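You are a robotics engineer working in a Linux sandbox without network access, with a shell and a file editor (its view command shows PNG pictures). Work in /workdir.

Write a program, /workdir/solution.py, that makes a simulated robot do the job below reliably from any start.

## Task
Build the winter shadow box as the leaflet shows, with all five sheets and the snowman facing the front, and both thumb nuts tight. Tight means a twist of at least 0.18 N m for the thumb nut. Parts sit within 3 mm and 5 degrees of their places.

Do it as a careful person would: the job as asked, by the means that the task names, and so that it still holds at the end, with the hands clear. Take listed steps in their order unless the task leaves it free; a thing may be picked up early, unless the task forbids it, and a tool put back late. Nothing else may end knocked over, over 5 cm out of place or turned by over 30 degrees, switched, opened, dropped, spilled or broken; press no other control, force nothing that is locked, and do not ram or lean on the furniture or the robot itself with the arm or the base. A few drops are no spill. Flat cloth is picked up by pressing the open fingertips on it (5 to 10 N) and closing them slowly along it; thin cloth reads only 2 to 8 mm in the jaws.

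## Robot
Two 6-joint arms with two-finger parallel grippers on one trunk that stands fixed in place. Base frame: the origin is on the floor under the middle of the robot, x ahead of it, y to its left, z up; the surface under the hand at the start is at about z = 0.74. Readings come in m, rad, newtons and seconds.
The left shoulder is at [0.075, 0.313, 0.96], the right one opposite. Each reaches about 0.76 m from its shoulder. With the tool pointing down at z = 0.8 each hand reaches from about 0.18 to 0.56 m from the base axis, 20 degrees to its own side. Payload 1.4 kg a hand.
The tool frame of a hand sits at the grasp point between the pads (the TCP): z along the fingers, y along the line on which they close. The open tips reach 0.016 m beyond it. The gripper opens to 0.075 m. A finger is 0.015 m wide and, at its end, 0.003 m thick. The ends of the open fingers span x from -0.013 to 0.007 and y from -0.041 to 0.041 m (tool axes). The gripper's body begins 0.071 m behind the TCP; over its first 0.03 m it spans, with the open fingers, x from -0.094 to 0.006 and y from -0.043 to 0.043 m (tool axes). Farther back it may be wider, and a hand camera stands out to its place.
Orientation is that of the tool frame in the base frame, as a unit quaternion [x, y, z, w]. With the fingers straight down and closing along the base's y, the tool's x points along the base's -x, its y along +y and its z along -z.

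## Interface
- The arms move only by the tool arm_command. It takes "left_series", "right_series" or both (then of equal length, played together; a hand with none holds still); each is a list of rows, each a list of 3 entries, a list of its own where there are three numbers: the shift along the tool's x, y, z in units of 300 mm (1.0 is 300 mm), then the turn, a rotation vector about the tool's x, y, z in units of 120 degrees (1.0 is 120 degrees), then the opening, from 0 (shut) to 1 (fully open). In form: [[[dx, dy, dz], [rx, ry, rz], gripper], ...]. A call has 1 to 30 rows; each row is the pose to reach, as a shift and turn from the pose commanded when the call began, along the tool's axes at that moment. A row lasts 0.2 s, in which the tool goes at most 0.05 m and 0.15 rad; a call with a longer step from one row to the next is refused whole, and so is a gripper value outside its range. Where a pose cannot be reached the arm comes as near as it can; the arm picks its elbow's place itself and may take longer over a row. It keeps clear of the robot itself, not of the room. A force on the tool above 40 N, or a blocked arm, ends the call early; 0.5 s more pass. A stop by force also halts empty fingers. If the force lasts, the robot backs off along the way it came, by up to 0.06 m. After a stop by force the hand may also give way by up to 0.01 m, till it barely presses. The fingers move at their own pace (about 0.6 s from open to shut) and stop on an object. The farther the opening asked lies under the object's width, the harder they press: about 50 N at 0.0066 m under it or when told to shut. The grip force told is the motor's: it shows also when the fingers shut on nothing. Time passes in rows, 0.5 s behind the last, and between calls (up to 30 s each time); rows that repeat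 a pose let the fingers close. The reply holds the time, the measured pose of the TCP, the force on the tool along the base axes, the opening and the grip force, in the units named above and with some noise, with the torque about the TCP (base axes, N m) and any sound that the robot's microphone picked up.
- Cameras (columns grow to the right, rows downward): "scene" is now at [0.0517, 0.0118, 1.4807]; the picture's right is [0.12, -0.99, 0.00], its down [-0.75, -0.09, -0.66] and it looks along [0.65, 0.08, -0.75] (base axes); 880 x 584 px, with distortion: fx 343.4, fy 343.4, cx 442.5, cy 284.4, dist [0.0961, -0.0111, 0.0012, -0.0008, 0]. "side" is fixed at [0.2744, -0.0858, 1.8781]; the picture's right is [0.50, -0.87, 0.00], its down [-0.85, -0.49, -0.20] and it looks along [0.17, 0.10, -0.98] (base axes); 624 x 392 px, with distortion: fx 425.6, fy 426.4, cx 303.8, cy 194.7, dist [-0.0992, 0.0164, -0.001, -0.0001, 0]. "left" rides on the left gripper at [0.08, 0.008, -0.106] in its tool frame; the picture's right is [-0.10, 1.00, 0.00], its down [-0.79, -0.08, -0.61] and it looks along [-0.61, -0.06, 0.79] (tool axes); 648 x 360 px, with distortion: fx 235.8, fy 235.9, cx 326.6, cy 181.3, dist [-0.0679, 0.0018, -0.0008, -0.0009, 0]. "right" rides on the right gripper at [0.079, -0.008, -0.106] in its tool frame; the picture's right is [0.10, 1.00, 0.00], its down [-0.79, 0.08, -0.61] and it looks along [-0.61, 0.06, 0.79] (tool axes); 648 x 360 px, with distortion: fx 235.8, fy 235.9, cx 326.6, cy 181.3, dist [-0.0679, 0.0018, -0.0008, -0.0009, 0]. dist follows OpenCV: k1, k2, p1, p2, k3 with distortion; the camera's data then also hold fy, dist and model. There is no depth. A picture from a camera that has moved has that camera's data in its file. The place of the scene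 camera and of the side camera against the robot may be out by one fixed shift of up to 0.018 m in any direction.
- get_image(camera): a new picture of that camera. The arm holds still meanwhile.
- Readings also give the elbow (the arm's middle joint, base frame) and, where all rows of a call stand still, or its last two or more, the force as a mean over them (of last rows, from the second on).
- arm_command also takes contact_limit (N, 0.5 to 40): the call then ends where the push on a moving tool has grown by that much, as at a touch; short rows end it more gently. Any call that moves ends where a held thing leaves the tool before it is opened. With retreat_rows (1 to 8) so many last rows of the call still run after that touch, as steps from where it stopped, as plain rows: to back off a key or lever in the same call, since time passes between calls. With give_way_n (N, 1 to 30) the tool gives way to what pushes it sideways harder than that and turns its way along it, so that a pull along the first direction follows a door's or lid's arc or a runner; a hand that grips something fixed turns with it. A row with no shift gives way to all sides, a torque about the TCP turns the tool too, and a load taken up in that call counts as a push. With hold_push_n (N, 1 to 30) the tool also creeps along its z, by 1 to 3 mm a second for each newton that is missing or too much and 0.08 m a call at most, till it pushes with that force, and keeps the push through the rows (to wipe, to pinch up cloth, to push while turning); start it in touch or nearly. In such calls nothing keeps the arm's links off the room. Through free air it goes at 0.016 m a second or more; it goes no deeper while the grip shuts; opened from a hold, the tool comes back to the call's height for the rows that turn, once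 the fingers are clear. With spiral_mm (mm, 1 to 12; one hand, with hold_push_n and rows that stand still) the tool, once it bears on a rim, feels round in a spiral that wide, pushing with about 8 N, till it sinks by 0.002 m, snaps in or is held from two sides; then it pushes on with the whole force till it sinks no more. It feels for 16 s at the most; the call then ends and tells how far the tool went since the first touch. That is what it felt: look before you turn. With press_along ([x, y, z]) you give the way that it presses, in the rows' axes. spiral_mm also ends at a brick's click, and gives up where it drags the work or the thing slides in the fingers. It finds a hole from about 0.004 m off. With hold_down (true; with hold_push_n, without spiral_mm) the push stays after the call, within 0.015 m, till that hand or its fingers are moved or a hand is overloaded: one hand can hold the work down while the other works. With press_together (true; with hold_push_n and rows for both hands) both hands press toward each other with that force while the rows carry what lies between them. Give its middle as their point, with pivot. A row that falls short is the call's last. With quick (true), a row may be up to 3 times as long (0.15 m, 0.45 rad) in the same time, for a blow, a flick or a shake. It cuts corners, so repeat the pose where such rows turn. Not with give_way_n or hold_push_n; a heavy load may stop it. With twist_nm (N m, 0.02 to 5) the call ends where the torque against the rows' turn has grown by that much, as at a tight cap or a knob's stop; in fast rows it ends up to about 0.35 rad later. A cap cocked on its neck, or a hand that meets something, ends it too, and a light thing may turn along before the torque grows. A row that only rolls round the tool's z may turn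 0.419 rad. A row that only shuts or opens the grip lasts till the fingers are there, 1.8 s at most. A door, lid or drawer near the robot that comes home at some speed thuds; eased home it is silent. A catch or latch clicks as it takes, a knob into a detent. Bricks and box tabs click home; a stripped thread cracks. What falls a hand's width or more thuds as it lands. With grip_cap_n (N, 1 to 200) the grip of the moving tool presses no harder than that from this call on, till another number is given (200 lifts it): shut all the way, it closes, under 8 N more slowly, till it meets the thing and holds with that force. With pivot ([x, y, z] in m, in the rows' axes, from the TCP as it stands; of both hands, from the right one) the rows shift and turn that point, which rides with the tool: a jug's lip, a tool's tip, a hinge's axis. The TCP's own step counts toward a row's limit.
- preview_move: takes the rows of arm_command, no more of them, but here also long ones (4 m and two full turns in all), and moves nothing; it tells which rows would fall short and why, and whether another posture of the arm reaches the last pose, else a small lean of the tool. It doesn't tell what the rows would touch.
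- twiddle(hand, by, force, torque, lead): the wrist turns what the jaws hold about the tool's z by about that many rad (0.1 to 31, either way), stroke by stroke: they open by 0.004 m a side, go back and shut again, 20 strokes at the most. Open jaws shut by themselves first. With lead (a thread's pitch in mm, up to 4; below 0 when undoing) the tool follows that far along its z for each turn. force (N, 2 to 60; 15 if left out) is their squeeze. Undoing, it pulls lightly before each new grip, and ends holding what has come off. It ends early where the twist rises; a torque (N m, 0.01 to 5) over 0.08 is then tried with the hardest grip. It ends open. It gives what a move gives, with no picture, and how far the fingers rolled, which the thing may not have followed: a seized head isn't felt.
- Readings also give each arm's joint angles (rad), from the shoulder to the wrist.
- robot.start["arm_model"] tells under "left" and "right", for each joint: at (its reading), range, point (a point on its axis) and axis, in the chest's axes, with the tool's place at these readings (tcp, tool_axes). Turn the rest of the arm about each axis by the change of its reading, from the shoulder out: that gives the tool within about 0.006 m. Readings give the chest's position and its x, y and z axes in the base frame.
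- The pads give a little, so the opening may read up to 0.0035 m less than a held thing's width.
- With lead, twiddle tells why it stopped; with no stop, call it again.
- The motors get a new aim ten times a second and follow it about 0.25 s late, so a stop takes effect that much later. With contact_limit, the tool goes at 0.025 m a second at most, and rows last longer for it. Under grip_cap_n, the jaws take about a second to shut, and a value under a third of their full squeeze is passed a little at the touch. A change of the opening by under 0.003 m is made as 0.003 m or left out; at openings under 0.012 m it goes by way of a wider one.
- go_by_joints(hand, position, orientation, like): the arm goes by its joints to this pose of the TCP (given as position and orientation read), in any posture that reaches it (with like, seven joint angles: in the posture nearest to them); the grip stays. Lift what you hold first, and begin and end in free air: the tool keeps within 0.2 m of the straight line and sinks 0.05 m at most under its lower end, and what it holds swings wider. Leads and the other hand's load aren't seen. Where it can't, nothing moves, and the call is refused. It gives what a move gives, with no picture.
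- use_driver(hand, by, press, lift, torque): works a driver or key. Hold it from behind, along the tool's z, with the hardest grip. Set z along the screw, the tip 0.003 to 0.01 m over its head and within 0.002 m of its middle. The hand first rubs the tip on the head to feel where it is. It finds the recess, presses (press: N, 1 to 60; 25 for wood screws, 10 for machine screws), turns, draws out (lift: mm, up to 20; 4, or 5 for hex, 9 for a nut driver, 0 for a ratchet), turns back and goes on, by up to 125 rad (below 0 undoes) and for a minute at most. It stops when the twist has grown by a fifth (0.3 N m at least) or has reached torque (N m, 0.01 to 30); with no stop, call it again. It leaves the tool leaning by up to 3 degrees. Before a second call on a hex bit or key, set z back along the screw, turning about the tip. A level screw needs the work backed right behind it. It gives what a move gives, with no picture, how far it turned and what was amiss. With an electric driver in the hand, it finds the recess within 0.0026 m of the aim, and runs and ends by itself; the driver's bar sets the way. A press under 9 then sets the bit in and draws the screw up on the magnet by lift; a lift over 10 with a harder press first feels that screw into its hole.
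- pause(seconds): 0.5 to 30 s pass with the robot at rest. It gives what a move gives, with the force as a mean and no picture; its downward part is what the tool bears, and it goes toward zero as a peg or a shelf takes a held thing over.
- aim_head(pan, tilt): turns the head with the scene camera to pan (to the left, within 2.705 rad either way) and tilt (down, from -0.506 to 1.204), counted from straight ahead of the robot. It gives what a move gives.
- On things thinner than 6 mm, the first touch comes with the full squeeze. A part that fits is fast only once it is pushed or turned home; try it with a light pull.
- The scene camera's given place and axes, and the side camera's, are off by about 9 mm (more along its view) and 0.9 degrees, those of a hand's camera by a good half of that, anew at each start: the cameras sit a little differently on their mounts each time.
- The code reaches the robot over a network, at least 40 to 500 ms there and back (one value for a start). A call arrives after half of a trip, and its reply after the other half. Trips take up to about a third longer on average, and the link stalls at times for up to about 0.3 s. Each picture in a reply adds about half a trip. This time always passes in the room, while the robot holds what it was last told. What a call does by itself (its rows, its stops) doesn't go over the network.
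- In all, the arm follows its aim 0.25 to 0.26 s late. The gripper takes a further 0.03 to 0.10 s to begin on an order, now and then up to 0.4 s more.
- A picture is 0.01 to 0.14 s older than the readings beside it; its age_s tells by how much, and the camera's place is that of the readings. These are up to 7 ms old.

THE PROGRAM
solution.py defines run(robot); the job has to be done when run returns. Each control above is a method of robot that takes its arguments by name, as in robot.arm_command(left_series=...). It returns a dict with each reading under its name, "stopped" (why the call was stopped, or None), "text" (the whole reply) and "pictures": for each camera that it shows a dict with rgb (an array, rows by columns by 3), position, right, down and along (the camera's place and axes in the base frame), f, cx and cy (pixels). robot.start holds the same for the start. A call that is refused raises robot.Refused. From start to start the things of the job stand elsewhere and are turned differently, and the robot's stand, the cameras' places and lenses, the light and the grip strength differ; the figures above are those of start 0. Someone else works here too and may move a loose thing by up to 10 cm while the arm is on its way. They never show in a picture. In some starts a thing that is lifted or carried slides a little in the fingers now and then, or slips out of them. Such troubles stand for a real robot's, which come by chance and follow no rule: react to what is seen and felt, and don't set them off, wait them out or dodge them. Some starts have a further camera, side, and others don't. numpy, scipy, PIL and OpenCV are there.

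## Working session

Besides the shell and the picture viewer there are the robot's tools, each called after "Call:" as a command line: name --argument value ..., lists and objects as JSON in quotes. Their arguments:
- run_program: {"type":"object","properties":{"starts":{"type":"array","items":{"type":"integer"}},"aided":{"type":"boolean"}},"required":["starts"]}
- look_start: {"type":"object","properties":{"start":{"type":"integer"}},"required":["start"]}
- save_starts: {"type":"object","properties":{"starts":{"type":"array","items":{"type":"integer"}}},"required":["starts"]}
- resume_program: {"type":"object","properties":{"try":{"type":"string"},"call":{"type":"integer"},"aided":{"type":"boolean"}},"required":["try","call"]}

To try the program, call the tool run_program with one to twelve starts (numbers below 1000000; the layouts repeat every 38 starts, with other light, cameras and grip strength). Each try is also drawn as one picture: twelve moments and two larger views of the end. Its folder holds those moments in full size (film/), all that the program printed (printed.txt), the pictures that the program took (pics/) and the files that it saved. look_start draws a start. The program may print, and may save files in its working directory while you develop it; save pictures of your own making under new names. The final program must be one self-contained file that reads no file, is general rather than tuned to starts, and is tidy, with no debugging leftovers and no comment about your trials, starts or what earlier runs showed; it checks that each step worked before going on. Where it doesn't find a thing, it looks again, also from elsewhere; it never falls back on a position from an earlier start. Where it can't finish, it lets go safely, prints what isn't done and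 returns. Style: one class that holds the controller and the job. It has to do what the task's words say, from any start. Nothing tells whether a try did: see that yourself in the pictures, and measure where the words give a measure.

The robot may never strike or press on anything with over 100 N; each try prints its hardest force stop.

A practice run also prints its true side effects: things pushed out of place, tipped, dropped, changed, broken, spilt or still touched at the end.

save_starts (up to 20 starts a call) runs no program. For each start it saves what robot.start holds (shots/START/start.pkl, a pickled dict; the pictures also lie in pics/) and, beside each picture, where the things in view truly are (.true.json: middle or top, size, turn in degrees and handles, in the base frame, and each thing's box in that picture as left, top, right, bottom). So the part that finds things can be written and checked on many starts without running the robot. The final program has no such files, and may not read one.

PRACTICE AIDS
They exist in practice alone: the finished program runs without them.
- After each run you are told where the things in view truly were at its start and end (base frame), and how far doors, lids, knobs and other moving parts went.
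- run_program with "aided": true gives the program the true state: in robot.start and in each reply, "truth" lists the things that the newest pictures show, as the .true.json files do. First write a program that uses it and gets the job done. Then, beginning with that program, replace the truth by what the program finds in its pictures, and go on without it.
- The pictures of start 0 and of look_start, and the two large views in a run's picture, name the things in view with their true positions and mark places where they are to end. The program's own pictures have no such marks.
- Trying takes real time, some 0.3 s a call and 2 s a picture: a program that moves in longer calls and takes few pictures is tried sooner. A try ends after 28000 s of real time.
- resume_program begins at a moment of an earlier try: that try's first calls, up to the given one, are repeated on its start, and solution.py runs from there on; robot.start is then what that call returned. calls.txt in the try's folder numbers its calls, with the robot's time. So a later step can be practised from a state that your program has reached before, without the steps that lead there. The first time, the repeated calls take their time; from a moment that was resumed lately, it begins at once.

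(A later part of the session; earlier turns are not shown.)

```bash
cd /workdir && cat src/a_head.py src/b_model.py
```

```text
"""Builds the winter shadow box with two soft arms, by camera and kinematics alone.

All poses are 4 x 4 matrices in the base frame. Lengths are in metres, except in tables that are scaled by MM.
"""
import functools
import itertools
import math
from types import SimpleNamespace

import cv2
import numpy as np
from scipy.spatial.transform import Rotation

MM = 1e-3
DEG = math.pi / 180


# ---------------------------------------------------------------- poses

def rotv(vector):
    return cv2.Rodrigues(np.asarray(vector, float))[0]


def logm(R):
    return Rotation.from_matrix(R).as_rotvec()


def rx(a):
    c, s = math.cos(a), math.sin(a)
    return np.array([[1, 0, 0], [0, c, -s], [0, s, c]])


def ry(a):
    c, s = math.cos(a), math.sin(a)
    return np.array([[c, 0, s], [0, 1, 0], [-s, 0, c]])


def rz(a):
    c, s = math.cos(a), math.sin(a)
    return np.array([[c, -s, 0], [s, c, 0], [0, 0, 1]])


def pose(p=(0, 0, 0), R=None):
    T = np.eye(4)
    T[:3, 3] = p
    if R is not None:
        T[:3, :3] = R
    return T


def inv(T):
    return pose(-T[:3, :3].T @ T[:3, 3], T[:3, :3].T)


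def apply(T, points):
    return np.asarray(points) @ T[:3, :3].T + T[:3, 3]


def twist(v):
    """The pose made of a shift v[:3] and a rotation vector v[3:]."""
    return pose(v[:3], rotv(v[3:]))


def untwist(T):
    return np.r_[T[:3, 3], logm(T[:3, :3])]


def shifted(T, dx=0.0, dy=0.0, dz=0.0):
    return pose((dx, dy, dz)) @ T


def heading(T, axis=0):
    return math.atan2(T[1, axis], T[0, axis])


def wrap(angle):
    return (angle + math.pi) % (2 * math.pi) - math.pi


def unit(v):
    return v / (np.linalg.norm(v, axis=-1, keepdims=True) + 1e-12)


def aim(yaw=0.0, pitch=0.0):
    """Tool axes with the camera behind the fingers as seen along yaw, the fingers leaning ahead by pitch."""
    return rz(yaw) @ ry(math.pi - pitch)


def between(A, B, step=0.02, turn=0.08):
    """Poses on the straight way from A to B, without A."""
    shift, spin = B[:3, 3] - A[:3, 3], logm(A[:3, :3].T @ B[:3, :3])
    n = max(1, math.ceil(np.linalg.norm(shift) / step), math.ceil(np.linalg.norm(spin) / turn))
    return [pose(A[:3, 3] + shift * k / n, A[:3, :3] @ rotv(spin * k / n)) for k in range(1, n + 1)]


# ---------------------------------------------------------------- the arms

SIDE = {"left": 1.0, "right": -1.0}
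OTHER = {"left": "right", "right": "left"}
SHOULDER = np.array([0.06, 0.3, 0.96])
OUTSET, UPPER, FORE, ELBOW_SET, LINK, HAND, CRANK = 0.0204, 0.264, 0.2523, 0.2402, 0.0739, 0.1663, 0.0445
Q_LOW = np.array([-2.58, -1.53, 0.30, -1.535, 0.04, -2.059])
Q_HIGH = np.array([3.0, 2.059, 3.05, 1.535, 3.10, 2.059])
LAG_UP = np.array([7, 20, 12, 12, 11, 10]) * 1e-3
LAG_DOWN = np.array([7, 25, 16, 12, 11, 10]) * 1e-3
PLAY = np.array([3, 2, 1, 1, 1, 1]) * 1e-3
STIFFNESS = np.array([80, 80, 80, 10, 10, 10.0])
LEVERS = np.array([0.45, 0.45, 0.35, 0.25, 0.18, 0.1])
JAW = 0.075


def skeleton(hand, q):
    """The tool pose, and a point on each joint's axis with that axis."""
    s = SIDE[hand]
    base = rz(-s * q[0])
    slopes = q[1], q[1] + q[2] - ELBOW_SET, q[1] + q[2] + q[3]
    points = [SHOULDER * [1, s, 1]]
    points.append(points[0] + OUTSET * base[:, 0])
    for length, slope in zip((UPPER, FORE, LINK), slopes):
        points.append(points[-1] + length * (base @ [math.sin(slope), 0, math.cos(slope)]))
    points.append(points[-1])
    wrist = base @ ry(slopes[2])
    R = wrist @ rx(-s * (q[4] - math.pi / 2)) @ rz(-s * q[5])
    axes = [-s * base[:, 2], base[:, 1], base[:, 1], base[:, 1], -s * wrist[:, 0], -s * R[:, 2]]
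    return pose(points[-1] + R @ [CRANK, 0, HAND], R), np.array(points), np.array(axes)


def forward(hand, q):
    return skeleton(hand, q)[0]


def jacobian(T, points, axes):
    """How a pose T shifts and turns, in its own axes, for a turn about each of the axes."""
    return np.vstack([(np.cross(axes, T[:3, 3] - points) @ T[:3, :3]).T, (axes @ T[:3, :3]).T])


def inverse(hand, T):
    """Joint angles for a tool pose; out of reach, the elbow's angle comes out beyond its range."""
    s, R = SIDE[hand], T[:3, :3]
    w = T[:3, 3] - R @ [CRANK, 0, HAND] - SHOULDER * [1, s, 1]
    swing = math.atan2(w[1], w[0])
    M = rz(-swing) @ R
    slope = math.atan2(-M[0, 2], -M[2, 2]) + math.pi
    r, z = math.hypot(w[0], w[1]) - OUTSET - LINK * math.sin(slope), w[2] - LINK * math.cos(slope)
    c = (r * r + z * z - UPPER ** 2 - FORE ** 2) / (2 * UPPER * FORE)
    bend = math.acos(max(-1.0, min(1.0, c)))
    lift = math.atan2(r, z) - math.atan2(FORE * math.sin(bend), UPPER + FORE * math.cos(bend))
    elbow = bend + ELBOW_SET - max(0.0, c - 1.0)
    return np.array([-s * swing, lift, elbow, slope - lift - elbow,
                     math.pi / 2 + s * math.asin(max(-1.0, min(1.0, M[1, 2]))), -s * math.atan2(M[1, 0], M[1, 1])])


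def slack(q):
    """How far the joint nearest to the end of its range is from that end."""
    return float(min((q - Q_LOW).min(), (Q_HIGH - q).min()))


def length(*stops):
    """Roughly how far the hand moves along a chain of joint angles."""
    return float(np.linalg.norm(np.diff(stops, axis=0) * LEVERS, axis=1).sum())


def hand_blocks(hand, opening):
    """The hand as blocks of eight corners each, in the tool frame."""
    def block(near, far):
        return np.array([(x, y, z) for z, xs, ys in (near, far) for x in xs for y in ys], float) * MM

    half, side = opening / MM / 2, 8 * SIDE[hand]
    levels = [(16, -9, 2.6), (-10, -31, 7.5), (-40, -58, 20), (-55, -94, 26), (-72, -94, 26)]
    blocks = []
    for s in (1, -1):
        cuts = [(z, (x, 6), (s * half, s * (half + thick))) for z, x, thick in levels]
        blocks += [block(a, b) for a, b in zip(cuts, cuts[1:])]
    for z0, z1, xs, ys in ((-60, -101, (-94, 6), (-43, 43)), (-101, -200, (-78, -11), (-33, 33)),
                           (-108, -120, (-11, 75), (side - 6, side + 6)),
                           (-99, -133, (72, 105), (side - 13, side + 13))):
        blocks.append(block((z0, xs, ys), (z1, xs, ys)))
    return blocks


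def spread(block, gap=0.012):
    """Points that cover the faces of a block."""
    cube = block.reshape(2, 2, 2, 3)
    counts = [math.ceil(np.linalg.norm(np.diff(cube, axis=k), axis=-1).max() / gap) + 1 for k in range(3)]
    blends = [np.c_[1 - t, t] for t in (np.linspace(0, 1, n) for n in counts)]
    points = np.einsum("ai,bj,ck,ijkx->abcx", *blends, cube)
    outside = np.ones(counts, bool)
    outside[1:-1, 1:-1, 1:-1] = False
    return points[outside]


@functools.lru_cache(maxsize=None)
def hand_points(hand, opening_mm):
    """Points on the hand, and the room that each should be given."""
    points = np.vstack([spread(block, 0.007 if block[0, 2] > 0 else 0.016)
                        for block in hand_blocks(hand, opening_mm * MM)])
    points = points[np.unique((points * 1e4).round(), axis=0, return_index=True)[1]]
    return points, np.clip(-0.06 * points[:, 2], 0, 0.005)


def distance(points, room, solids):
    """The least gap between some points, each with its room round it, and some solids."""
    frames, low, high = (np.array(column) for column in zip(*solids))
    local = np.einsum("sni,sij->snj", points - frames[:, None, :3, 3], frames[:, :3, :3], optimize=True)
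    out = np.maximum(low[:, None] - local, local - high[:, None])
    return float((np.linalg.norm(np.maximum(out, 0), axis=-1) + np.minimum(out.max(-1), 0) - room).min())


def near(points, solids, margin):
    """Those solids that may come within margin of the points."""
    frames, low, high = (np.array(column) for column in zip(*solids))
    middle = np.einsum("sij,sj->si", frames[:, :3, :3], (low + high) / 2) + frames[:, :3, 3]
    half = np.einsum("sij,sj->si", np.abs(frames[:, :3, :3]), (high - low) / 2) + margin
    close = ((middle - half < points.max(0)) & (middle + half > points.min(0))).all(1)
    return list(itertools.compress(solids, close))


def solid_points(solids, gap=0.012):
    return np.vstack([apply(frame, spread(np.array(list(itertools.product(*zip(low, high)))), gap))
                      for frame, low, high in solids])


def eased(count):
    """Shares of a way, up to all of it, that start and end gently."""
    t = np.arange(1, count + 1) / count
    return t - 0.7 * np.sin(2 * math.pi * t) / (2 * math.pi)

# ---------------------------------------------------------------- the kit
# The box frame has its origin on the table under the middle of the shadow box, x to its back and y to its left.
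# An outline is an array of rows: a point, the edge's direction there, and the way it must face to be seen.
# A solid is a box given as (pose, low corner, high corner).

BOARD_LOW, BOARD_HIGH = np.array([-116, -360, 0]) * MM, np.array([144, 360, 9]) * MM
BOARD_TOP, FLOOR_TOP, WALL_TOP, STUD_TOP = 9 * MM, 21 * MM, 123 * MM, 141.5 * MM
WALL_MIDDLE, WALL_FRONT = 75.7 * MM, -32 * MM
STUDS = np.array([[20, 78.3], [20, -78.3]]) * MM
RINGS = {"snowman": np.array([-54, 40]) * MM, "fir": np.array([-54, -45]) * MM}
SLOTS = {"night sky": 60 * MM, "village": 40 * MM, "fir wood": 20 * MM, "snowdrift": 0.0, "front arch": -20 * MM}
RAILS_X, RAILS_Y = (np.arange(5) * 45 - 76) * MM, 235 * MM
SHEET_COLOURS = {"night sky": "blue", "village": "purple", "fir wood": "green", "snowdrift": "white", "front arch": "red"}


def solid(low, high, T=None, scale=MM):
    return np.eye(4) if T is None else T, np.minimum(low, high) * scale, np.maximum(low, high) * scale


def moved_solids(T, solids):
    return [(T @ frame, low, high) for frame, low, high in solids]


def moved(T, outline):
    return np.hstack([apply(T, outline[:, :3]), outline[:, 3:6] @ T[:3, :3].T, outline[:, 6:] @ T[:3, :3].T])


def line(a, b, count, facing=(0, 0, 0), scale=MM):
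    a, b = np.array(a) * scale, np.array(b) * scale
    points = a + (b - a) * ((np.arange(count) + 0.5) / count)[:, None]
    return np.hstack([points, np.tile(np.r_[unit(b - a), facing], (count, 1))])


def circle(centre, radius, count, facing=0):
    a = np.arange(count) * 2 * math.pi / count
    out = np.c_[np.cos(a), np.sin(a), 0 * a]
    return np.hstack([np.array(centre) + radius * out, np.cross([0, 0, 1], out), facing * out])


def frame_model():
    """Outline and solids of the shadow box's frame."""
    edges = [line((-74, -90, 21), (-74, 90, 21), 24), line((73.5, -60, 21), (73.5, 60, 21), 16)]
    solids = [solid((-74, -90, 9), (74, 90, 21))]
    for s in (1, -1):
        solids += [solid((-32, s * 73.5, 21), (72, s * 87, 123)), solid((-31, s * 64.5, 21), (71, s * 73.5, 122.5))]
        edges += [line((-74, s * 90, 21), (-40, s * 90, 21), 5), line((-32, s * 87, 123), (72, s * 87, 123), 20)]
        for x, tooth in ((-32, -31), (72, 71)):
            edges += [line((x, s * 87, 21), (x, s * 87, 123), 18), line((x, s * 74, 123), (x, s * 87, 123), 3),
                      line((tooth, s * 64.5, 21), (tooth, s * 64.5, 111), 14)]
        for x in (slot / MM for slot in SLOTS.values()):
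            edges.append(line((x - 3, s * 73.5, 123), (x + 3, s * 73.5, 123), 2))
            for e in (1, -1):
                edges += [line((x + e * 2.17, s * 64.5, 24), (x + e * 2.17, s * 64.5, 105), 10, (0, -s, 0)),
                          line((x + e * 4.2, s * 66.5, 123), (x + e * 4.2, s * 71.5, 123), 2)]
            if x < 50:
                edges.append(line((x + 6.2, s * 64.5, 123), (x + 13.8, s * 64.5, 123), 3))
    for x, y in RINGS.values():
        edges += [circle((x, y, 22 * MM), 17.4 * MM, 24), circle((x, y, 22 * MM), 13.5 * MM, 20)]
    return np.vstack(edges), solids


def board_model():
    """Outline and solids of the board with its rails."""
    edges = [line((x, -360, 9), (x, 360, 9), 60) for x in (-115.8, 143.6)]
    edges += [line((-116, y, 9), (144, y, 9), 24) for y in (-360, 360)]
    solids = [solid(BOARD_LOW, BOARD_HIGH, scale=1)]
    for x in RAILS_X / MM:
        edges += [line((x - 8.3, 175, z), (x - 8.3, 295, z), 10) for z in (9, 22)]
        solids.append(solid((x - 8.3, 174.5, 9), (x + 8.3, 295.5, 22)))
    return np.vstack(edges), solids


FRAME_OUTLINE, FRAME_SOLIDS = frame_model()
BOARD_OUTLINE, BOARD_SOLIDS = board_model()
BODY = [solid((-200, -500, 0), (160, 500, 840)), solid((-200, -500, 0), (140, 500, 885)),
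        solid((-50, 230, 0), (130, 370, 990)), solid((-50, -230, 0), (130, -370, 990))]


def finger_outline(opening):
    """The fingers' outline as their own hand's camera sees it."""
    edges = []
    for s in (1, -1):
        def at(x, thick, z):
            return np.array([x, s * (opening / MM / 2 + thick), z])

        tip, heel = at(5.6, 2.56, 15.8), at(-8.1, 0, 16)
        kink = at(5.07, 7.49, -10)
        for a, b, count in ((tip, kink, 12), (kink, at(5.55, 23.65, -50), 16), (heel, at(-46.6, 1.83, -30), 14),
                            (at(6, 0, 16), heel, 5), (tip, at(5.6, 0, 15.8), 3)):
            edges.append(line(a + 0.18 * (b - a), b - 0.12 * (b - a), count))
    return np.vstack(edges)


def ball(centre, radius, low, high, colour):
    angles = np.linspace(*np.arcsin(np.clip((np.array([low, high]) - centre) / radius, -1, 1)), 9)[:-1]
    return [(radius * math.cos(a), centre + radius * math.sin(a), colour) for a in angles]


def band(radii, heights, lean=0.0, count=16):
    """Points on circles about z, each with a surface normal that leans up from the level by lean."""
    rings = [circle((0, 0, z * MM), r * MM, count, 1) for r, z in np.broadcast(radii, heights)]
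    points = np.vstack(rings)
    return np.c_[points[:, :3], points[:, 6:8] * math.cos(lean), np.full(len(points), math.sin(lean))]


def turned_part(profile, **facts):
    """A solid of revolution about z, from rows of radius, height and the colour of the way to the next row."""
    rim = np.array([row[:2] for row in profile], float) * MM
    normals, colours = unit(np.diff(rim, axis=0)[:, ::-1] * [1, -1]), [row[2] for row in profile]
    levels = np.arange(rim[0, 1] + 0.5 * MM, rim[-1, 1], 1.5 * MM)
    radii = np.interp(levels, rim[:, 1], rim[:, 0])

    def hidden(points, eye):
        way = (eye - points)[:, None]
        along = (levels - points[:, 2:]) / (way[..., 2] + 1e-9)
        passing = np.linalg.norm(points[:, None, :2] + along[..., None] * way[..., :2], axis=-1)
        return ((along > 0) & (passing < radii - 0.35 * MM)).any(1)

    def outline(eye):
        bearing, out = math.atan2(eye[1], eye[0]), math.hypot(eye[0], eye[1])
        rows = [np.zeros((0, 9))]
        for k, (a, b, (nr, nz)) in enumerate(zip(rim, rim[1:], normals)):
            cosine = (nr * a[0] - nz * (eye[2] - a[1])) / (nr * out + 1e-12)
            for angle in (math.acos(cosine), -math.acos(cosine)) if abs(cosine) < 1 else ():
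                ends = [rz(bearing + angle) @ [r, 0, z] for r, z in (a, b)]
                rows.append(line(*ends, max(1, round(np.linalg.norm(b - a) / (2 * MM))), scale=1))
            if k:
                ring = circle((0, 0, a[1]), a[0], max(6, round(a[0] / (0.4 * MM))))
                radial = ring[:, :2] @ eye[:2] / max(a[0], 1e-6) - a[0]
                below, above = (n[0] * radial + n[1] * (eye[2] - a[1]) > 0 for n in normals[k - 1:k + 1])
                rows.append(ring[(below | above) if colours[k - 1] != colours[k] else below != above])
        rows = np.vstack(rows)
        return rows[~hidden(rows[:, :3], eye)]

    radius, height = rim.max(0)
    step = np.linspace(rim[0, 1], height, 1 + math.ceil((height - rim[0, 1]) / 0.02))
    widths = [radii[(levels > a) & (levels < b)].max() for a, b in zip(step, step[1:])]
    return SimpleNamespace(
        outline=outline, hidden=hidden, own=[], radius=radius, height=height, **facts,
        solids=[solid((-w, -w, a), (w, w, b), scale=1) for w, a, b in zip(widths, step, step[1:])])


def brick_outline(x, y, low, high, count):
    corners = [(-x, -y), (x, -y), (x, y), (-x, y)]
    return np.vstack([line((*a, z0), (*(a if z0 != z1 else b), z1), count if z0 == z1 else 2)
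                      for a, b in zip(corners, corners[1:] + corners[:1])
                      for z0, z1 in ((low, low), (high, high), (low, high))])


def square_part(outline, solids, **facts):
    return SimpleNamespace(outline=lambda eye: outline, own=solids, solids=solids, **facts)


# A part's paint tells where each colour shows on it; its first colour is the one to look for.
# Its waist is the height of the place to grip, and its width the size across that place.
STUD = turned_part([(2.9, 123, "steel")] + ball(138.6, 2.9, 138.6, 141.5, "steel") + [(0, 141.5, "steel")])
SNOWMAN = turned_part(
    [(0, 0, "pink"), (12.6, 0, "pink"), (12.6, 7.2, "pink")] + ball(19, 13, 7.2, 30.6, "white")
    + ball(38.2, 9.5, 30.6, 45.9, "white")
    + [(5.5, 45.9, "black"), (10, 45.9, "black"), (10, 48.1, "black"), (7.5, 48.1, "teal"), (7.5, 51, "teal"),
       (6.5, 51, "black"), (6.5, 59, "black"), (0, 59, "black")],
    paint={"pink": np.vstack([band(12.6, [1.5, 5]), band(8, 0, -math.pi / 2)]),
           "white": np.vstack([band(12.5, [17, 23], 0.2), band(9, 37)]),
           "black": np.vstack([band(6.5, [53, 57]), band(4, 59, math.pi / 2)])},
    waist=19 * MM, width=26 * MM, lying=(95 * DEG, 12.6 * MM))
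FIR = turned_part(
    [(0, 0, "yellow"), (12.6, 0, "yellow"), (12.6, 7, "yellow"), (3.5, 7, "brown"), (3.5, 13, "green"),
     (14.3, 13, "green"), (14.3, 20.7, "green"), (8.5, 28, "green"), (11.1, 28, "green"), (11.1, 35.8, "green"),
     (6.6, 41, "green"), (8, 41, "green"), (0, 60, "green")],
    paint={"green": np.vstack([band(14, [15, 20]), band([10.5, 11, 6.5, 3], [25, 33, 44, 52], 0.4)]),
           "yellow": np.vstack([band(12.6, [1.5, 5], -0.7), band(8, 0, -math.pi / 2)])},
    waist=18 * MM, width=28.5 * MM, lying=(101 * DEG, 14.2 * MM))
NUT = turned_part(
    [(0, 0, "brass"), (6, 0, "brass"), (6, 3.7, "brass"), (12.7, 3.7, "brass"), (12.7, 13, "face"), (3, 13, "hole"),
     (0, 13, "hole")],
    paint={"yellow": np.vstack([band([6, 11], 13, math.pi / 2), band(12.7, [6, 11])]),
           "not yellow": band(19, 8, math.pi / 2)},
    waist=9 * MM, width=25.6 * MM, lying=None)
ROOF = square_part(
    np.vstack([brick_outline(56, 92, 0, 8, 16), brick_outline(9, 17.2, 8, 30, 5)]
              + [circle(np.array([0, y, 8]) * MM, 3.1 * MM, 10) for y in (-78, 78)]),
    [solid((-56, -92, 0), (56, 92, 8)), solid((-9, -17.2, 8), (9, 17.2, 30))],
    paint={"red": np.vstack([band([3, 8], 30, math.pi / 2), band(9, [14, 24])]),
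           "white": band([42, 52], 8, math.pi / 2)},
    waist=21 * MM, lying=None)
SHEET = square_part(brick_outline(2, 70, 0, 100, 16), [solid((-2, -70, 0), (2, 70, 100))], waist=94 * MM, width=4 * MM)
NOSE = np.array([(r, 0, 38) for r in (10.5, 11.5, 12.5, 13.5)]) * MM
COALS = np.array([(8.5, -3.6, 41), (8.5, 3.6, 41), (12.6, 0, 23)]) * MM
FIGURES, NUTS = ("snowman", "fir"), ("first nut", "second nut")
PARTS = {"snowman": SNOWMAN, "fir": FIR, "roof": ROOF, **dict.fromkeys(NUTS, NUT), **dict.fromkeys(SLOTS, SHEET)}


def patch(xs, ys, z):
    return np.array([(x * MM, y * MM, z * MM, 0, 0, 1) for x in xs for y in ys])


BOX_PAINT = {"wood": np.vstack([patch([-108, -96], range(-350, 351, 50), 9), patch([-80, -40, 0], [-350, 350], 9)]),
             "not wood": np.vstack([patch([-126, -140], range(-350, 351, 50), 0), patch([-80, -40, 0], [-372, 372], 0)]),
             "white": patch([-66, -20, 20, 60], [-15, 15], 21)}


def box_outline(eye):
    studs = [moved(pose((x, y, 0)), STUD.outline(eye - [x, y, 0])[::2]) for x, y in STUDS]
    return np.vstack([FRAME_OUTLINE, *studs])


def lies(T):
    return T[2, 2] < 0.7


def closest_twin(part, T, other):
    """Of the poses that look like T, the one that is turned most like the other."""
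    turns = (0, math.pi) if part.own else np.arange(360) * DEG
    return T @ pose(R=max((rz(a) for a in turns), key=lambda R: np.sum(T[:3, :3] @ R * other[:3, :3])))
```

```bash
cd /workdir && cat src/e_control.py src/f_look.py src/g_find.py
```

```text
# ---------------------------------------------------------------- the controller and the job

# The calibration holds for each arm: joint offsets, joint play, the shoulder's twist and the camera's twist.
# Behind both arms stand x, y and yaw of the box.
BLOCK = {"left": 0, "right": 24}
ARM_MEAN = np.r_[np.zeros(6), -3e-3, -1.7e-3, -0.5e-3, np.zeros(15)]
ARM_SPREAD = np.r_[0.012, 0.02, 0.02, 0.06, 0.05, 0.03, [0.7e-3] * 6, [0.015] * 3, [0.02] * 3, [0.005] * 3, [0.008] * 3]
PINCH = np.array([-1, 0, 9]) * MM
WORK_X = 0.385
GRIP_FORCE = {**dict.fromkeys(PARTS, 30), **dict.fromkeys(FIGURES + NUTS, 15)}


class Trouble(Exception):
    """A step cannot be done from where things are now."""


class Moved(Trouble):
    """A thing is not where the plan had it; one that is named has to be searched for."""


class ShadowBoxBuilder:
    def __init__(self, robot):
        self.robot = robot
        self.reading = robot.start
        self.table = 0.74
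        self.state = np.r_[ARM_MEAN, ARM_MEAN, 1.0, 0, 0]
        self.doubt = np.diag(np.r_[ARM_SPREAD, ARM_SPREAD, 1e-4, 1e-4, 1e-4] ** 2)
        self.arms = {}
        for hand in SIDE:
            tool = self.read_tool(hand)
            self.arms[hand] = SimpleNamespace(
                sent=tool, q=self.read_joints(hand), play=np.zeros(6), strain=np.zeros(6), jaw=self.opening(hand),
                eye=inv(tool) @ make_view(robot.start["pictures"][hand]).pose)
        self.things = {}
        self.face_known = False
        self.back = math.inf
        self.random = np.random.default_rng(0)

    # ------------------------------------------------------------ readings and calibration

    def read_tool(self, hand):
        return pose(self.reading[hand + "_position"],
                    Rotation.from_quat(self.reading[hand + "_orientation"]).as_matrix())

    def read_joints(self, hand):
        """The motors' angles, sharpened by the finer reading of the tool's pose."""
        q = np.delete(self.reading[hand + "_joint angles"], 2)
        T, points, axes = skeleton(hand, q)
        weights = np.repeat([5.0, 0.8], 3)
        rows = np.vstack([jacobian(T, points, axes) * weights[:, None], np.eye(6)])
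        miss = untwist(inv(T) @ self.read_tool(hand)) * weights
        return q + np.linalg.lstsq(rows, np.r_[miss, np.zeros(6)], rcond=None)[0]

    def opening(self, hand):
        return self.reading[hand + "_opening"]

    def errors(self, hand):
        return self.state[BLOCK[hand]:BLOCK[hand] + 24].reshape(4, 6)

    def mount(self, hand):
        shoulder = pose(SHOULDER * [1, SIDE[hand], 1])
        return shoulder @ twist(self.errors(hand)[2]) @ inv(shoulder)

    def joints(self, hand):
        """The joints' true angles."""
        offsets, play = self.errors(hand)[:2]
        return self.arms[hand].q + offsets + play * self.arms[hand].play

    def tool(self, hand, q=None):
        return self.mount(hand) @ forward(hand, self.joints(hand) if q is None else q)

    def eye(self, hand):
        return self.arms[hand].eye @ twist(self.errors(hand)[3])

    def solve(self, hand, T):
        return inverse(hand, inv(self.mount(hand)) @ T)

    def reserve(self, hand, T):
        """The room that the joints have left at a tool pose; below zero it is out of reach."""
        return slack(self.solve(hand, T) - self.errors(hand)[0]) - 0.03

    @property
    def box(self):
        return pose((self.state[48], self.state[49], self.table), rz(self.state[50]))

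    def learn(self, measure, noise):
        """One step of an iterated Kalman filter; measure() gives the miss and its slope at the present state."""
        before = self.state.copy()
        for _ in range(3):
            miss, slope = measure()
            gain = self.doubt @ slope.T @ np.linalg.inv(slope @ self.doubt @ slope.T + noise)
            self.state = before + gain @ (miss + slope @ (self.state - before))
        self.doubt = self.doubt - gain @ slope @ self.doubt
        self.doubt = (self.doubt + self.doubt.T) / 2

    def loosen_box(self, shift, turn):
        self.doubt[48:, 48:] += np.diag([shift, shift, turn]) ** 2

    def box_in_camera(self, hand):
        """Where the hand's camera should see the box, and how that twists with the state."""
        first, mount, box = BLOCK[hand], self.mount(hand), self.box
        T, points, axes = skeleton(hand, self.joints(hand))
        camera = mount @ T @ self.eye(hand)
        slope = np.zeros((6, len(self.state)))
        joints = jacobian(box, apply(mount, points), axes @ mount[:3, :3].T)
        slope[:, first:first + 12] = -np.hstack([joints, joints * self.arms[hand].play])
        for column, frame in ((12, pose(apply(mount, points[0]))), (18, camera)):
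            slope[:3, first + column:first + column + 3] = -box[:3, :3].T @ frame[:3, :3]
            slope[:, first + column + 3:first + column + 6] = -jacobian(box, frame[:3, 3], frame[:3, :3].T)
        slope[:2, 48:50], slope[5, 50] = box[:2, :2].T, 1
        return inv(camera) @ box, slope

    # ------------------------------------------------------------ moving

    def note(self, reply):
        self.reading = reply
        for hand, arm in self.arms.items():
            self.follow(arm, self.read_joints(hand))

    @staticmethod
    def follow(arm, q):
        arm.play, arm.q = np.clip(arm.play + (q - arm.q) / PLAY, -1, 1), q

    def send(self, series, **options):
        """Plays poses, given as the readings count them, to the motors. Tells whether all of them ran."""
        rows = {}
        for hand, poses in series.items():
            arm = self.arms[hand]
            steps = [untwist(inv(arm.sent) @ T) for T in poses]
            rows[hand + "_series"] = [[list(step[:3] / 0.3), list(step[3:] / (120 * DEG)), min(1.0, arm.jaw / JAW)]
                                      for step in steps]
        reply = self.robot.arm_command(**rows, **options)
        self.note(reply)
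        for hand, poses in series.items():
            self.arms[hand].sent = poses[-1]
        if reply["stopped"] or "short" in reply["text"]:
            print("DBG stop", reply["stopped"], [l for l in reply["text"].split("\n") if l.split(":")[0] not in reply or "short" in l])
            for hand in series:
                self.regain(hand)
            return False
        return True

    def regain(self, hand):
        """After a call that ended early or steered itself, makes the commanded pose a known one again."""
        here = self.read_tool(hand)
        self.note(self.robot.go_by_joints(hand=hand, position=list(here[:3, 3]), like=self.reading[hand + "_joint angles"],
                                          orientation=list(Rotation.from_matrix(here[:3, :3]).as_quat())))
        self.arms[hand].sent, self.arms[hand].strain = here, np.zeros(6)

    def commands(self, hand, path, forces=None):
        """Motor angles that carry the joints along a path of true angles in spite of friction and play.

        forces holds for each step the force, in the base frame, that the fingertips are to exert.
        """
        arm = self.arms[hand]
        offsets, play = self.errors(hand)[:2]
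        lead = inverse(hand, arm.sent) - arm.q - arm.strain
        push = np.clip(lead / np.where(lead > 0, LAG_UP, LAG_DOWN), -1, 1)
        last, result = self.joints(hand), []
        for k, q in enumerate(path):
            push, last = np.clip(push + (q - last) / 0.002, -1, 1), q
            arm.strain = np.zeros(6)
            if forces is not None:
                T, points, axes = skeleton(hand, q)
                arm.strain = np.cross(axes, apply(T, PINCH) - points) @ forces[k] / STIFFNESS
            result.append(q - offsets + push * (np.where(push > 0, LAG_UP, LAG_DOWN) - play) + arm.strain)
        return result

    def play_out(self, commands, **options):
        """Sends motor angles for one hand or both, with rows put in between where a step is too long."""
        last = {hand: self.arms[hand].sent for hand in commands}
        series = {hand: [] for hand in commands}
        for row in zip(*commands.values()):
            goals = {hand: forward(hand, np.clip(q, Q_LOW, Q_HIGH)) for hand, q in zip(commands, row)}
            ways = {hand: between(last[hand], goals[hand], 0.047, 0.14) for hand in commands}
            for hand, way in ways.items():
                series[hand] += way + way[-1:] * (max(map(len, ways.values())) - len(way))
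            last = goals
        count = max(map(len, series.values()))
        return all(self.send({hand: poses[k:k + 30] for hand, poses in series.items()}, **options)
                   for k in range(0, count, 30))

    def drive(self, paths, forces=None, **options):
        commands = {hand: self.commands(hand, path, forces and forces[hand]) for hand, path in paths.items()}
        for hand, path in paths.items():
            for q in path[:-3]:
                self.follow(self.arms[hand], q - self.errors(hand)[0])
        return self.play_out(commands, **options)

    def straight(self, hand, goal, step=0.012, force=None, start=None):
        """Moves the tool in a straight line, towards the end of it pushing with force if that is given."""
        way = between(self.tool(hand) if start is None else start, goal, step, 5 * step)
        way += way[-1:] * (1 if force is None else 3)
        if min(self.reserve(hand, T) for T in way) < -0.06:
            raise Trouble(f"the {hand} hand does not reach {goal[:3, 3].round(3)}")
        shares = np.clip(np.arange(4 - len(way), 4) / 3, 0, 1)
        return self.drive({hand: [self.solve(hand, T) for T in way]},
                          None if force is None else {hand: np.outer(shares, force)})

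    def grip(self, hand, opening, force=200):
        self.arms[hand].jaw = opening
        self.send({hand: [self.arms[hand].sent]}, grip_cap_n=force)
        return self.opening(hand)

    def settle(self, hand, goal, point=PINCH, tolerance=0.6 * MM):
        """Brings a point that rides with the tool over its place at the goal.

        A joint cannot creep, so the wrist's joints step back a little and come again to where they are needed.
        """
        arm, target, bias = self.arms[hand], apply(goal, point), np.zeros(6)
        for _ in range(5):
            here, q = self.tool(hand), self.joints(hand)
            miss = target - apply(here, point)
            if np.linalg.norm(miss[:2]) < tolerance and abs(miss[2]) < 3 * MM:
                return True
            _, points, axes = skeleton(hand, q)
            slope = np.cross(axes, apply(here, point) - points).T
            if np.linalg.norm(miss) > 4 * MM or np.linalg.svd(slope[:2, 3:5])[1][-1] < 0.07:
                self.straight(hand, goal, 0.004, start=shifted(goal, dz=0.008))
                continue
            change = np.zeros(6)
            change[3:5] = np.linalg.solve(slope[:2, 3:5], miss[:2])
            way = np.where(slope[2] > 0.03, -1, np.where(slope[2] < -0.03, 1, np.sign(change))) * (np.abs(change) > 1e-3)
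            sent = inverse(hand, arm.sent)
            there = np.where(way != 0, arm.q + change + way * (LAG_UP + bias), sent)
            back = np.where(way != 0, arm.q + np.minimum(change * way, 0) * way - way * (LAG_UP + 0.014), sent)
            self.play_out({hand: [back, back, (back + 2 * there) / 3, there, there]})
            bias += 0.6 * way * np.clip(q + change - self.joints(hand), -0.005, 0.005)
        return False
    # ------------------------------------------------------------ looking

    def view_of(self, camera, picture):
        """A view whose pose is calibrated, and in which the robot's own parts are marked."""
        view = make_view(picture)
        view.camera = camera
        if camera in SIDE:
            view.pose = self.tool(camera) @ self.eye(camera)
        self.mark_robot(view)
        return view

    def mark_robot(self, view):
        view.covered[:] = 0
        for hand in SIDE:
            T, own = self.tool(hand), hand == view.camera
            for block in hand_blocks(hand, self.opening(hand))[:9 if own else None]:
                cover(view, apply(T, spread(block, 0.03)), 3 if own else 5)
            if not own:
                joints = apply(self.mount(hand), skeleton(hand, self.joints(hand))[1])
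                cube = 0.04 * np.array(list(itertools.product((-1, 1), repeat=3)))
                for a, b in zip(joints[1:4], joints[2:5]):
                    cover(view, np.vstack([a + cube, b + cube]), 2)

    def snap(self, camera):
        return self.view_of(camera, self.robot.get_image(camera=camera)["pictures"][camera])

    def calibrate_eye(self, hand):
        """Finds how the camera sits on its hand, from the outline of the open fingers."""
        view, outline = self.snap(hand), finger_outline(self.opening(hand))
        view.covered[:] = 0
        tool = self.tool(hand)
        fits = [fit_pose([view], lambda eye: outline, tool @ pose(np.array(shift) * 4 * MM), [0.012] * 3 + [0.02] * 3,
                         reaches=(10, 7, 5, 3, 2, 2)) for shift in itertools.product((-1, 1), repeat=3)]
        best = max(fits, key=lambda fit: fit.match)
        if best.match < 0.8:
            return False
        seen = inv(view.pose) @ best.pose

        def measure():
            eye, slope = self.eye(hand), np.zeros((6, len(self.state)))
            slope[:3, BLOCK[hand] + 18:BLOCK[hand] + 21] = -eye[:3, :3]
            slope[:, BLOCK[hand] + 21:BLOCK[hand] + 24] = -jacobian(np.eye(4), eye[:3, 3], eye[:3, :3].T)
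            return untwist(eye @ seen), slope

        self.learn(measure, 0.3 * np.linalg.inv(best.information + np.eye(6)))
        return True

    def sight_box(self, view, search=False):
        """Finds the box in a view and corrects the view's pose by it; a hand's view also teaches the calibration."""
        box, solids = self.box, self.solids()
        for span in (0.07,) if view.camera not in SIDE else (0.15,) if search else (0.0, 0.03):
            fit = fit_box(view, box, solids, span)
            print('DBG sight', view.camera, span, round(fit.match,2), fit.count, untwist(inv(box) @ fit.pose)*1000)
            if fit.count < 120:
                return False
            if fit.match > 0.74:
                break
        else:
            return False
        seen = inv(view.pose) @ fit.pose
        view.pose = box @ inv(seen)
        if view.camera in SIDE:
            def measure():
                expected, slope = self.box_in_camera(view.camera)
                return untwist(inv(expected) @ seen), slope

            noise = 2 * np.linalg.inv(fit.information + np.eye(6)) + np.diag([0.5 * MM] * 3 + [0.002] * 3) ** 2
            self.learn(measure, noise)
            view.pose = self.box @ inv(seen)
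        return True

    # ------------------------------------------------------------ finding things

    def find_box(self, view):
        """Searches a whole view for the box, by the board's colour and then by the edges."""
        maps, guess = colour_maps(view), pose((0.5, 0.0, self.table))
        for span, count, turn in ((0.3, 31, 0.12), (0.03, 13, 0.025)):
            poses = scatter(guess[:3, 3], span, count, [rz(k * turn) @ guess[:3, :3] for k in range(-5, 6)])
            guess = poses[paint_scores(view, maps, BOX_PAINT, poses).argmax()]
        best = fit_box(view, guess, moved_solids(guess, FRAME_SOLIDS + BOARD_SOLIDS), 0.07)
        if best.match < 0.55 or best.count < 200:
            return False
        self.state[48:] = *best.pose[:2, 3], heading(best.pose)
        self.doubt[48:], self.doubt[:, 48:] = 0, 0
        self.loosen_box(0.02, 0.03)
        return True

    def ground(self, points, radius=0.0):
        """The height of what lies under each point; not a number where a step is too near to stand on."""
        x, y = apply(inv(self.box), points)[..., :2].T
        height = np.zeros(np.shape(x))
        for _, low, high in (BOARD_SOLIDS[0], FRAME_SOLIDS[0]):
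            out = np.maximum(np.maximum(low[0] - x, x - high[0]), np.maximum(low[1] - y, y - high[1]))
            height = np.where(out < 0.002, high[2], np.where(out < radius, np.nan, height))
        return self.table + height

    def seek(self, view, part, allowed):
        """Poses at which a part's colours show in a view, the best first; allowed(points) bounds the search."""
        maps, found, spots = colour_maps(view), [], []
        key = next(iter(part.paint))
        middle = np.mean(part.paint[key][:, :3], 0)
        stances = [([np.eye(3)], 0.0)]
        if part.lying:
            stances.append(([rz(a * DEG) @ ry(part.lying[0]) for a in range(0, 360, 15)], part.lying[1]))
        for pixel in peaks(maps[key], 0.004 * view.focus[0] / (view.pose[2, 3] - self.table), 0.08, 60):
            spot = at_height(view, pixel, self.table + BOARD_TOP + middle[2])
            if not allowed(spot[None])[0] or any(np.linalg.norm(spot - other) < 0.015 for other in spots):
                continue
            spots.append(spot)
            for turns, lift in stances:
                poses = np.vstack([scatter(spot - R @ middle, 0.02, 11, [R]) for R in turns])
                for _ in range(2):
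                    poses[:, 2, 3] = lift + self.ground(poses[:, :3, 3] + poses[:, :3, 2] * part.waist, 0.008)
                    real, poses = np.isfinite(poses[:, 2, 3]), np.nan_to_num(poses)
                    scores = paint_scores(view, maps, part.paint, poses) * (real & allowed(poses[:, :3, 3]))
                    best = poses[scores.argmax()]
                    poses = scatter(best[:3, 3], 0.004, 9, [rz(a * DEG) @ best[:3, :3] for a in (0, -4, 4, -8, 8)])
                if scores.max() > 0.4:
                    found.append(SimpleNamespace(colour=scores.max(), pose=best))
        return sorted(found, key=lambda hit: -hit.colour)

    def spot(self, view, part, allowed, solids):
        """Like seek, with each pose fitted to the edges and rated by both."""
        hits = self.seek(view, part, allowed)[:6]
        for hit in hits:
            turns = range(0, 180, 12) if part is ROOF else (0,)
            fit = max((self.fit_resting([view], part, hit.pose @ pose(R=rz(a * DEG)), solids) for a in turns),
                      key=lambda fit: fit.match)
            hit.pose, hit.match, hit.merit = fit.pose, fit.match, fit.match * hit.colour
        return sorted(hits, key=lambda hit: -hit.merit)

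    @staticmethod
    def fit_resting(views, part, T, solids):
        """Fits a part that rests on something, and so keeps its height and its stance."""
        if part is ROOF:
            doubt, searches = [0.004, 0.004, 0.001, 0.005, 0.005, 0.2], [(8, 6, 4, 3, 2, 2)]
        elif part is SHEET:
            doubt, searches = [0.002, 0.008, 0.001, 0.003, 0.03, 0.01], [(6, 4, 3, 2, 2), (3, 2, 2)]
        else:
            doubt = [0.001, 0.004, 0.004, 0.2, 0.02, 1e-4] if lies(T) else [0.004, 0.004, 0.001, 0.005, 0.005, 1e-4]
            searches = [(5, 4, 3, 2, 2), (2, 2, 2, 2)]
        return max((fit_pose(views, part.outline, T, doubt, solids, part.own, reaches) for reaches in searches),
                   key=lambda fit: fit.match)

    def in_reach_zone(self, points):
        """Where loose things may be: on the table in front of the leaflet, but not among the sheets in the rack."""
        x, y, _ = apply(inv(self.box), points).T
        rack = (np.abs(y - RAILS_Y) < 0.09) & (x > RAILS_X[0] - 0.02) & (x < BOARD_HIGH[0])
        return (points[:, 0] > 0.16) & (points[:, 0] < self.back) & (np.abs(y) < 0.6) & ~rack

    def unclaimed(self, name):
        """A test for the places at which a thing may be: not where another thing or a ring is known to be."""
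        others = self.things.keys() - {name}
        solids = [piece for other in others for piece in moved_solids(self.where(other), PARTS[other].solids)]
        if name in NUTS:
            solids.append(solid((-20, -20, 0), (20, 20, 30), self.box @ pose(np.r_[RINGS["fir"], 0])))

        def allowed(points):
            good = self.in_reach_zone(points)
            for frame, low, high in near(points, solids, 0.02) if solids else ():
                local = apply(inv(frame), np.c_[points[:, :2], np.full(len(points), frame[2, 3] + 0.004)])
                good &= np.linalg.norm(np.maximum(np.maximum(low - local, local - high), 0), axis=1) > 0.006
            return good

        return allowed

    def overview(self, pan=0.0):
        """A picture from the head, with its pose corrected by the box."""
        if abs(self.reading["head pan, tilt"][0] - pan) + abs(self.reading["head pan, tilt"][1] - 1.0) > 0.03:
            self.note(self.robot.aim_head(pan=pan, tilt=1.0))
        view = self.snap("scene")
        view.anchored = self.sight_box(view)
        return view

    def find_sheets(self, view):
        """Tells the sheets in the rails apart by the colour of their top bars."""
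        maps, names = colour_maps(view), list(SLOTS)
        places = [self.box @ pose((x, RAILS_Y, BOARD_TOP)) for x in RAILS_X]
        bars = [project(view, apply(T, line((-2, -55, 94), (-2, 55, 94), 20)[:, :3])) for T in places]
        shares = np.array([[lookup(view, maps[SHEET_COLOURS[name]], bar).mean() for bar in bars] for name in names])
        rails = list(max(itertools.permutations(range(5)), key=lambda order: shares[range(5), order].sum()))
        print("DBG sheets", rails, shares[range(5), rails])
        if shares[range(5), rails].min() < 0.25:
            return False
        for name, rail in zip(names, rails):
            self.put(name, places[rail])
        return True

    def find_in(self, view, name):
        """Looks for a loose thing anywhere in a view, and notes its place if it shows clearly."""
        hits = self.spot(view, PARTS[name], self.unclaimed(name), self.solids(name))
        print("DBG find", name, view.camera, [(round(h.colour,2), round(h.match,2), lies(h.pose)) for h in hits[:3]])
        if name in NUTS and name in self.things:
            hits.sort(key=lambda hit: (hit.merit < 0.6, np.linalg.norm(hit.pose[:3, 3] - self.where(name)[:3, 3])))
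        if not hits or hits[0].merit < (0.34 if name in FIGURES else 0.6):
            return False
        self.put(name, hits[0].pose)
        if name == "snowman":
            self.face_known = False
        return True

    def find(self, *names):
        """Finds loose things: from the head as it is, then with the hands out of the way, then with the hands."""
        missing = list(names)

        def search(view):
            missing[:] = [name for name in missing if not self.find_in(view, name)]
            return not missing

        if search(self.overview()):
            return
        for hand in SIDE:
            self.park(hand)
        if search(self.overview(-0.25)):
            return
        for hand, y, turn in (("right", -0.2, 0), ("right", -0.16, 40), ("right", -0.42, 0), ("left", 0.05, -30),
                              ("left", 0.25, 0)):
            view = self.look_at(hand, apply(self.box, (-0.06, y, 0.03)), turn * DEG, 65 * DEG, 0.3)
            self.sight_box(view)
            self.park(hand)
            if search(view):
                return
        raise Trouble(f"the {missing[0]} is nowhere to be seen")

    def refit(self, name, view):
        """Corrects a resting thing's pose by a close view. Tells whether it still is about where it was."""
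        part, T, solids = PARTS[name], self.where(name), self.solids(name)
        fit = self.fit_resting([view], part, T, solids)
        if fit.match < 0.75 and part is not SHEET:
            free = self.unclaimed(name)
            hits = self.spot(view, part, lambda at: free(at) & (np.linalg.norm(at - T[:3, 3], axis=1) < 0.06), solids)
            if hits and hits[0].match > fit.match + 0.03:
                fit = SimpleNamespace(pose=closest_twin(part, hits[0].pose, T), match=hits[0].match, count=fit.count)
        print("DBG refit", name, round(fit.match,2), fit.count, (fit.pose[:3,3]-T[:3,3])*1000, self.dbg_error(name, fit.pose))
        if fit.match < 0.6 or fit.count < 25:
            return False
        self.put(name, fit.pose)
        return True

    def refit_held(self, name, *views):
        """Corrects a held thing's pose in the hand."""
        part, T, hand = PARTS[name], self.where(name), self.things[name].hand
        pinch, solids = self.tool(hand) @ pose(PINCH), self.solids(name)
        back = inv(pinch) @ T
        spin = 0.03 if part.own else 0.1

        def outline(eye):
            return moved(back, part.outline(apply(inv(back), eye)))

        fit = max((fit_pose(views, outline, pinch @ pose(R=ry(turn)), [0.003, 0.001, 0.003, spin / 3, 0.1, spin / 3],
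                            solids, moved_solids(back, part.own), reaches)
                   for turn in (0, -0.1, 0.1) for reaches in ((8, 6, 4, 3, 2, 2), (3, 2, 2))), key=lambda fit: fit.match)
        print("DBG held", name, round(fit.match,2), fit.count, untwist(inv(pinch) @ fit.pose)*1000, self.dbg_error(name, fit.pose @ back))
        if fit.match < 0.6 or fit.count < 20:
            return False
        self.put(name, fit.pose @ back, hand)
        return True

    def read_face(self, view):
        """Turns the snowman's noted pose to where its nose points. Tells how far that is from facing the camera."""
        T, maps, turns = self.where("snowman"), colour_maps(view), np.arange(360) * DEG
        eye = apply(inv(T), view.pose[:3, 3])
        blur = 0.003 * view.focus[0] / np.linalg.norm(eye)
        darkness = -view.soft.sum(2) / np.median(view.soft.sum(2))
        merits = []
        for dots, image in ((NOSE, maps["orange"]), (COALS, darkness)):
            points = np.vstack([dots @ rz(turn).T for turn in turns])
            shown = ~SNOWMAN.hidden(points * [1.05, 1.05, 1], eye) & in_sight(view, apply(T, points))
            ridges = cv2.GaussianBlur(image, (0, 0), 0.7) - cv2.GaussianBlur(image, (0, 0), blur)
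            values = cv2.remap(ridges, project(view, apply(T, points)).astype(np.float32)[None], None, cv2.INTER_LINEAR)
            merits.append((values[0] * shown).reshape(360, -1).mean(1))
        best = merits[0].argmax()
        print("DBG face", merits[0].max().round(2), best, merits[1].argmax(), merits[1].max().round(2))
        if merits[0][best] < 0.12:
            return math.inf
        around = np.arange(best - 25, best + 26)
        merit = (merits[0] + 2 * np.maximum(merits[1], 0))[around % 360]
        turn = np.average(around, weights=np.maximum(merit - 0.6 * merit.max(), 0)) * DEG
        self.put("snowman", T @ pose(R=rz(turn)), self.things["snowman"].hand)
        self.face_known = True
        print("DBG face turn", round(wrap(turn)/DEG,1), self.dbg_error("snowman"))
        return abs(wrap(math.atan2(eye[1], eye[0]) - turn))

    def inspect(self, name, yaw=None, elevation=55 * DEG):
        """Looks at a thing from close by with the nearer hand. Tells whether it was where it should be."""
        point = apply(self.where(name), (0, 0, PARTS[name].waist))
        hand = "left" if point[1] > 0.1 else "right"
        self.park(OTHER[hand])
        self.grip(hand, JAW)
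        if yaw is None:
            yaw = math.atan2(point[1] - SIDE[hand] * SHOULDER[1], point[0])
        view = self.look_at(hand, point, yaw, elevation, 0.17, (name,))
        self.sight_box(view)
        found = self.refit(name, view)
        if found and name == "snowman":
            self.read_face(view)
        return found

    def examine(self, name):
        """Makes sure of a loose thing's pose, and of where the snowman faces."""
        for yaw in (None, 70 * DEG, -70 * DEG, 30 * DEG, -30 * DEG):
            if not self.inspect(name, yaw):
                self.find(name)
            elif name != "snowman" or self.face_known or lies(self.where(name)):
                return
        raise Trouble(f"the {name} cannot be made out")
```

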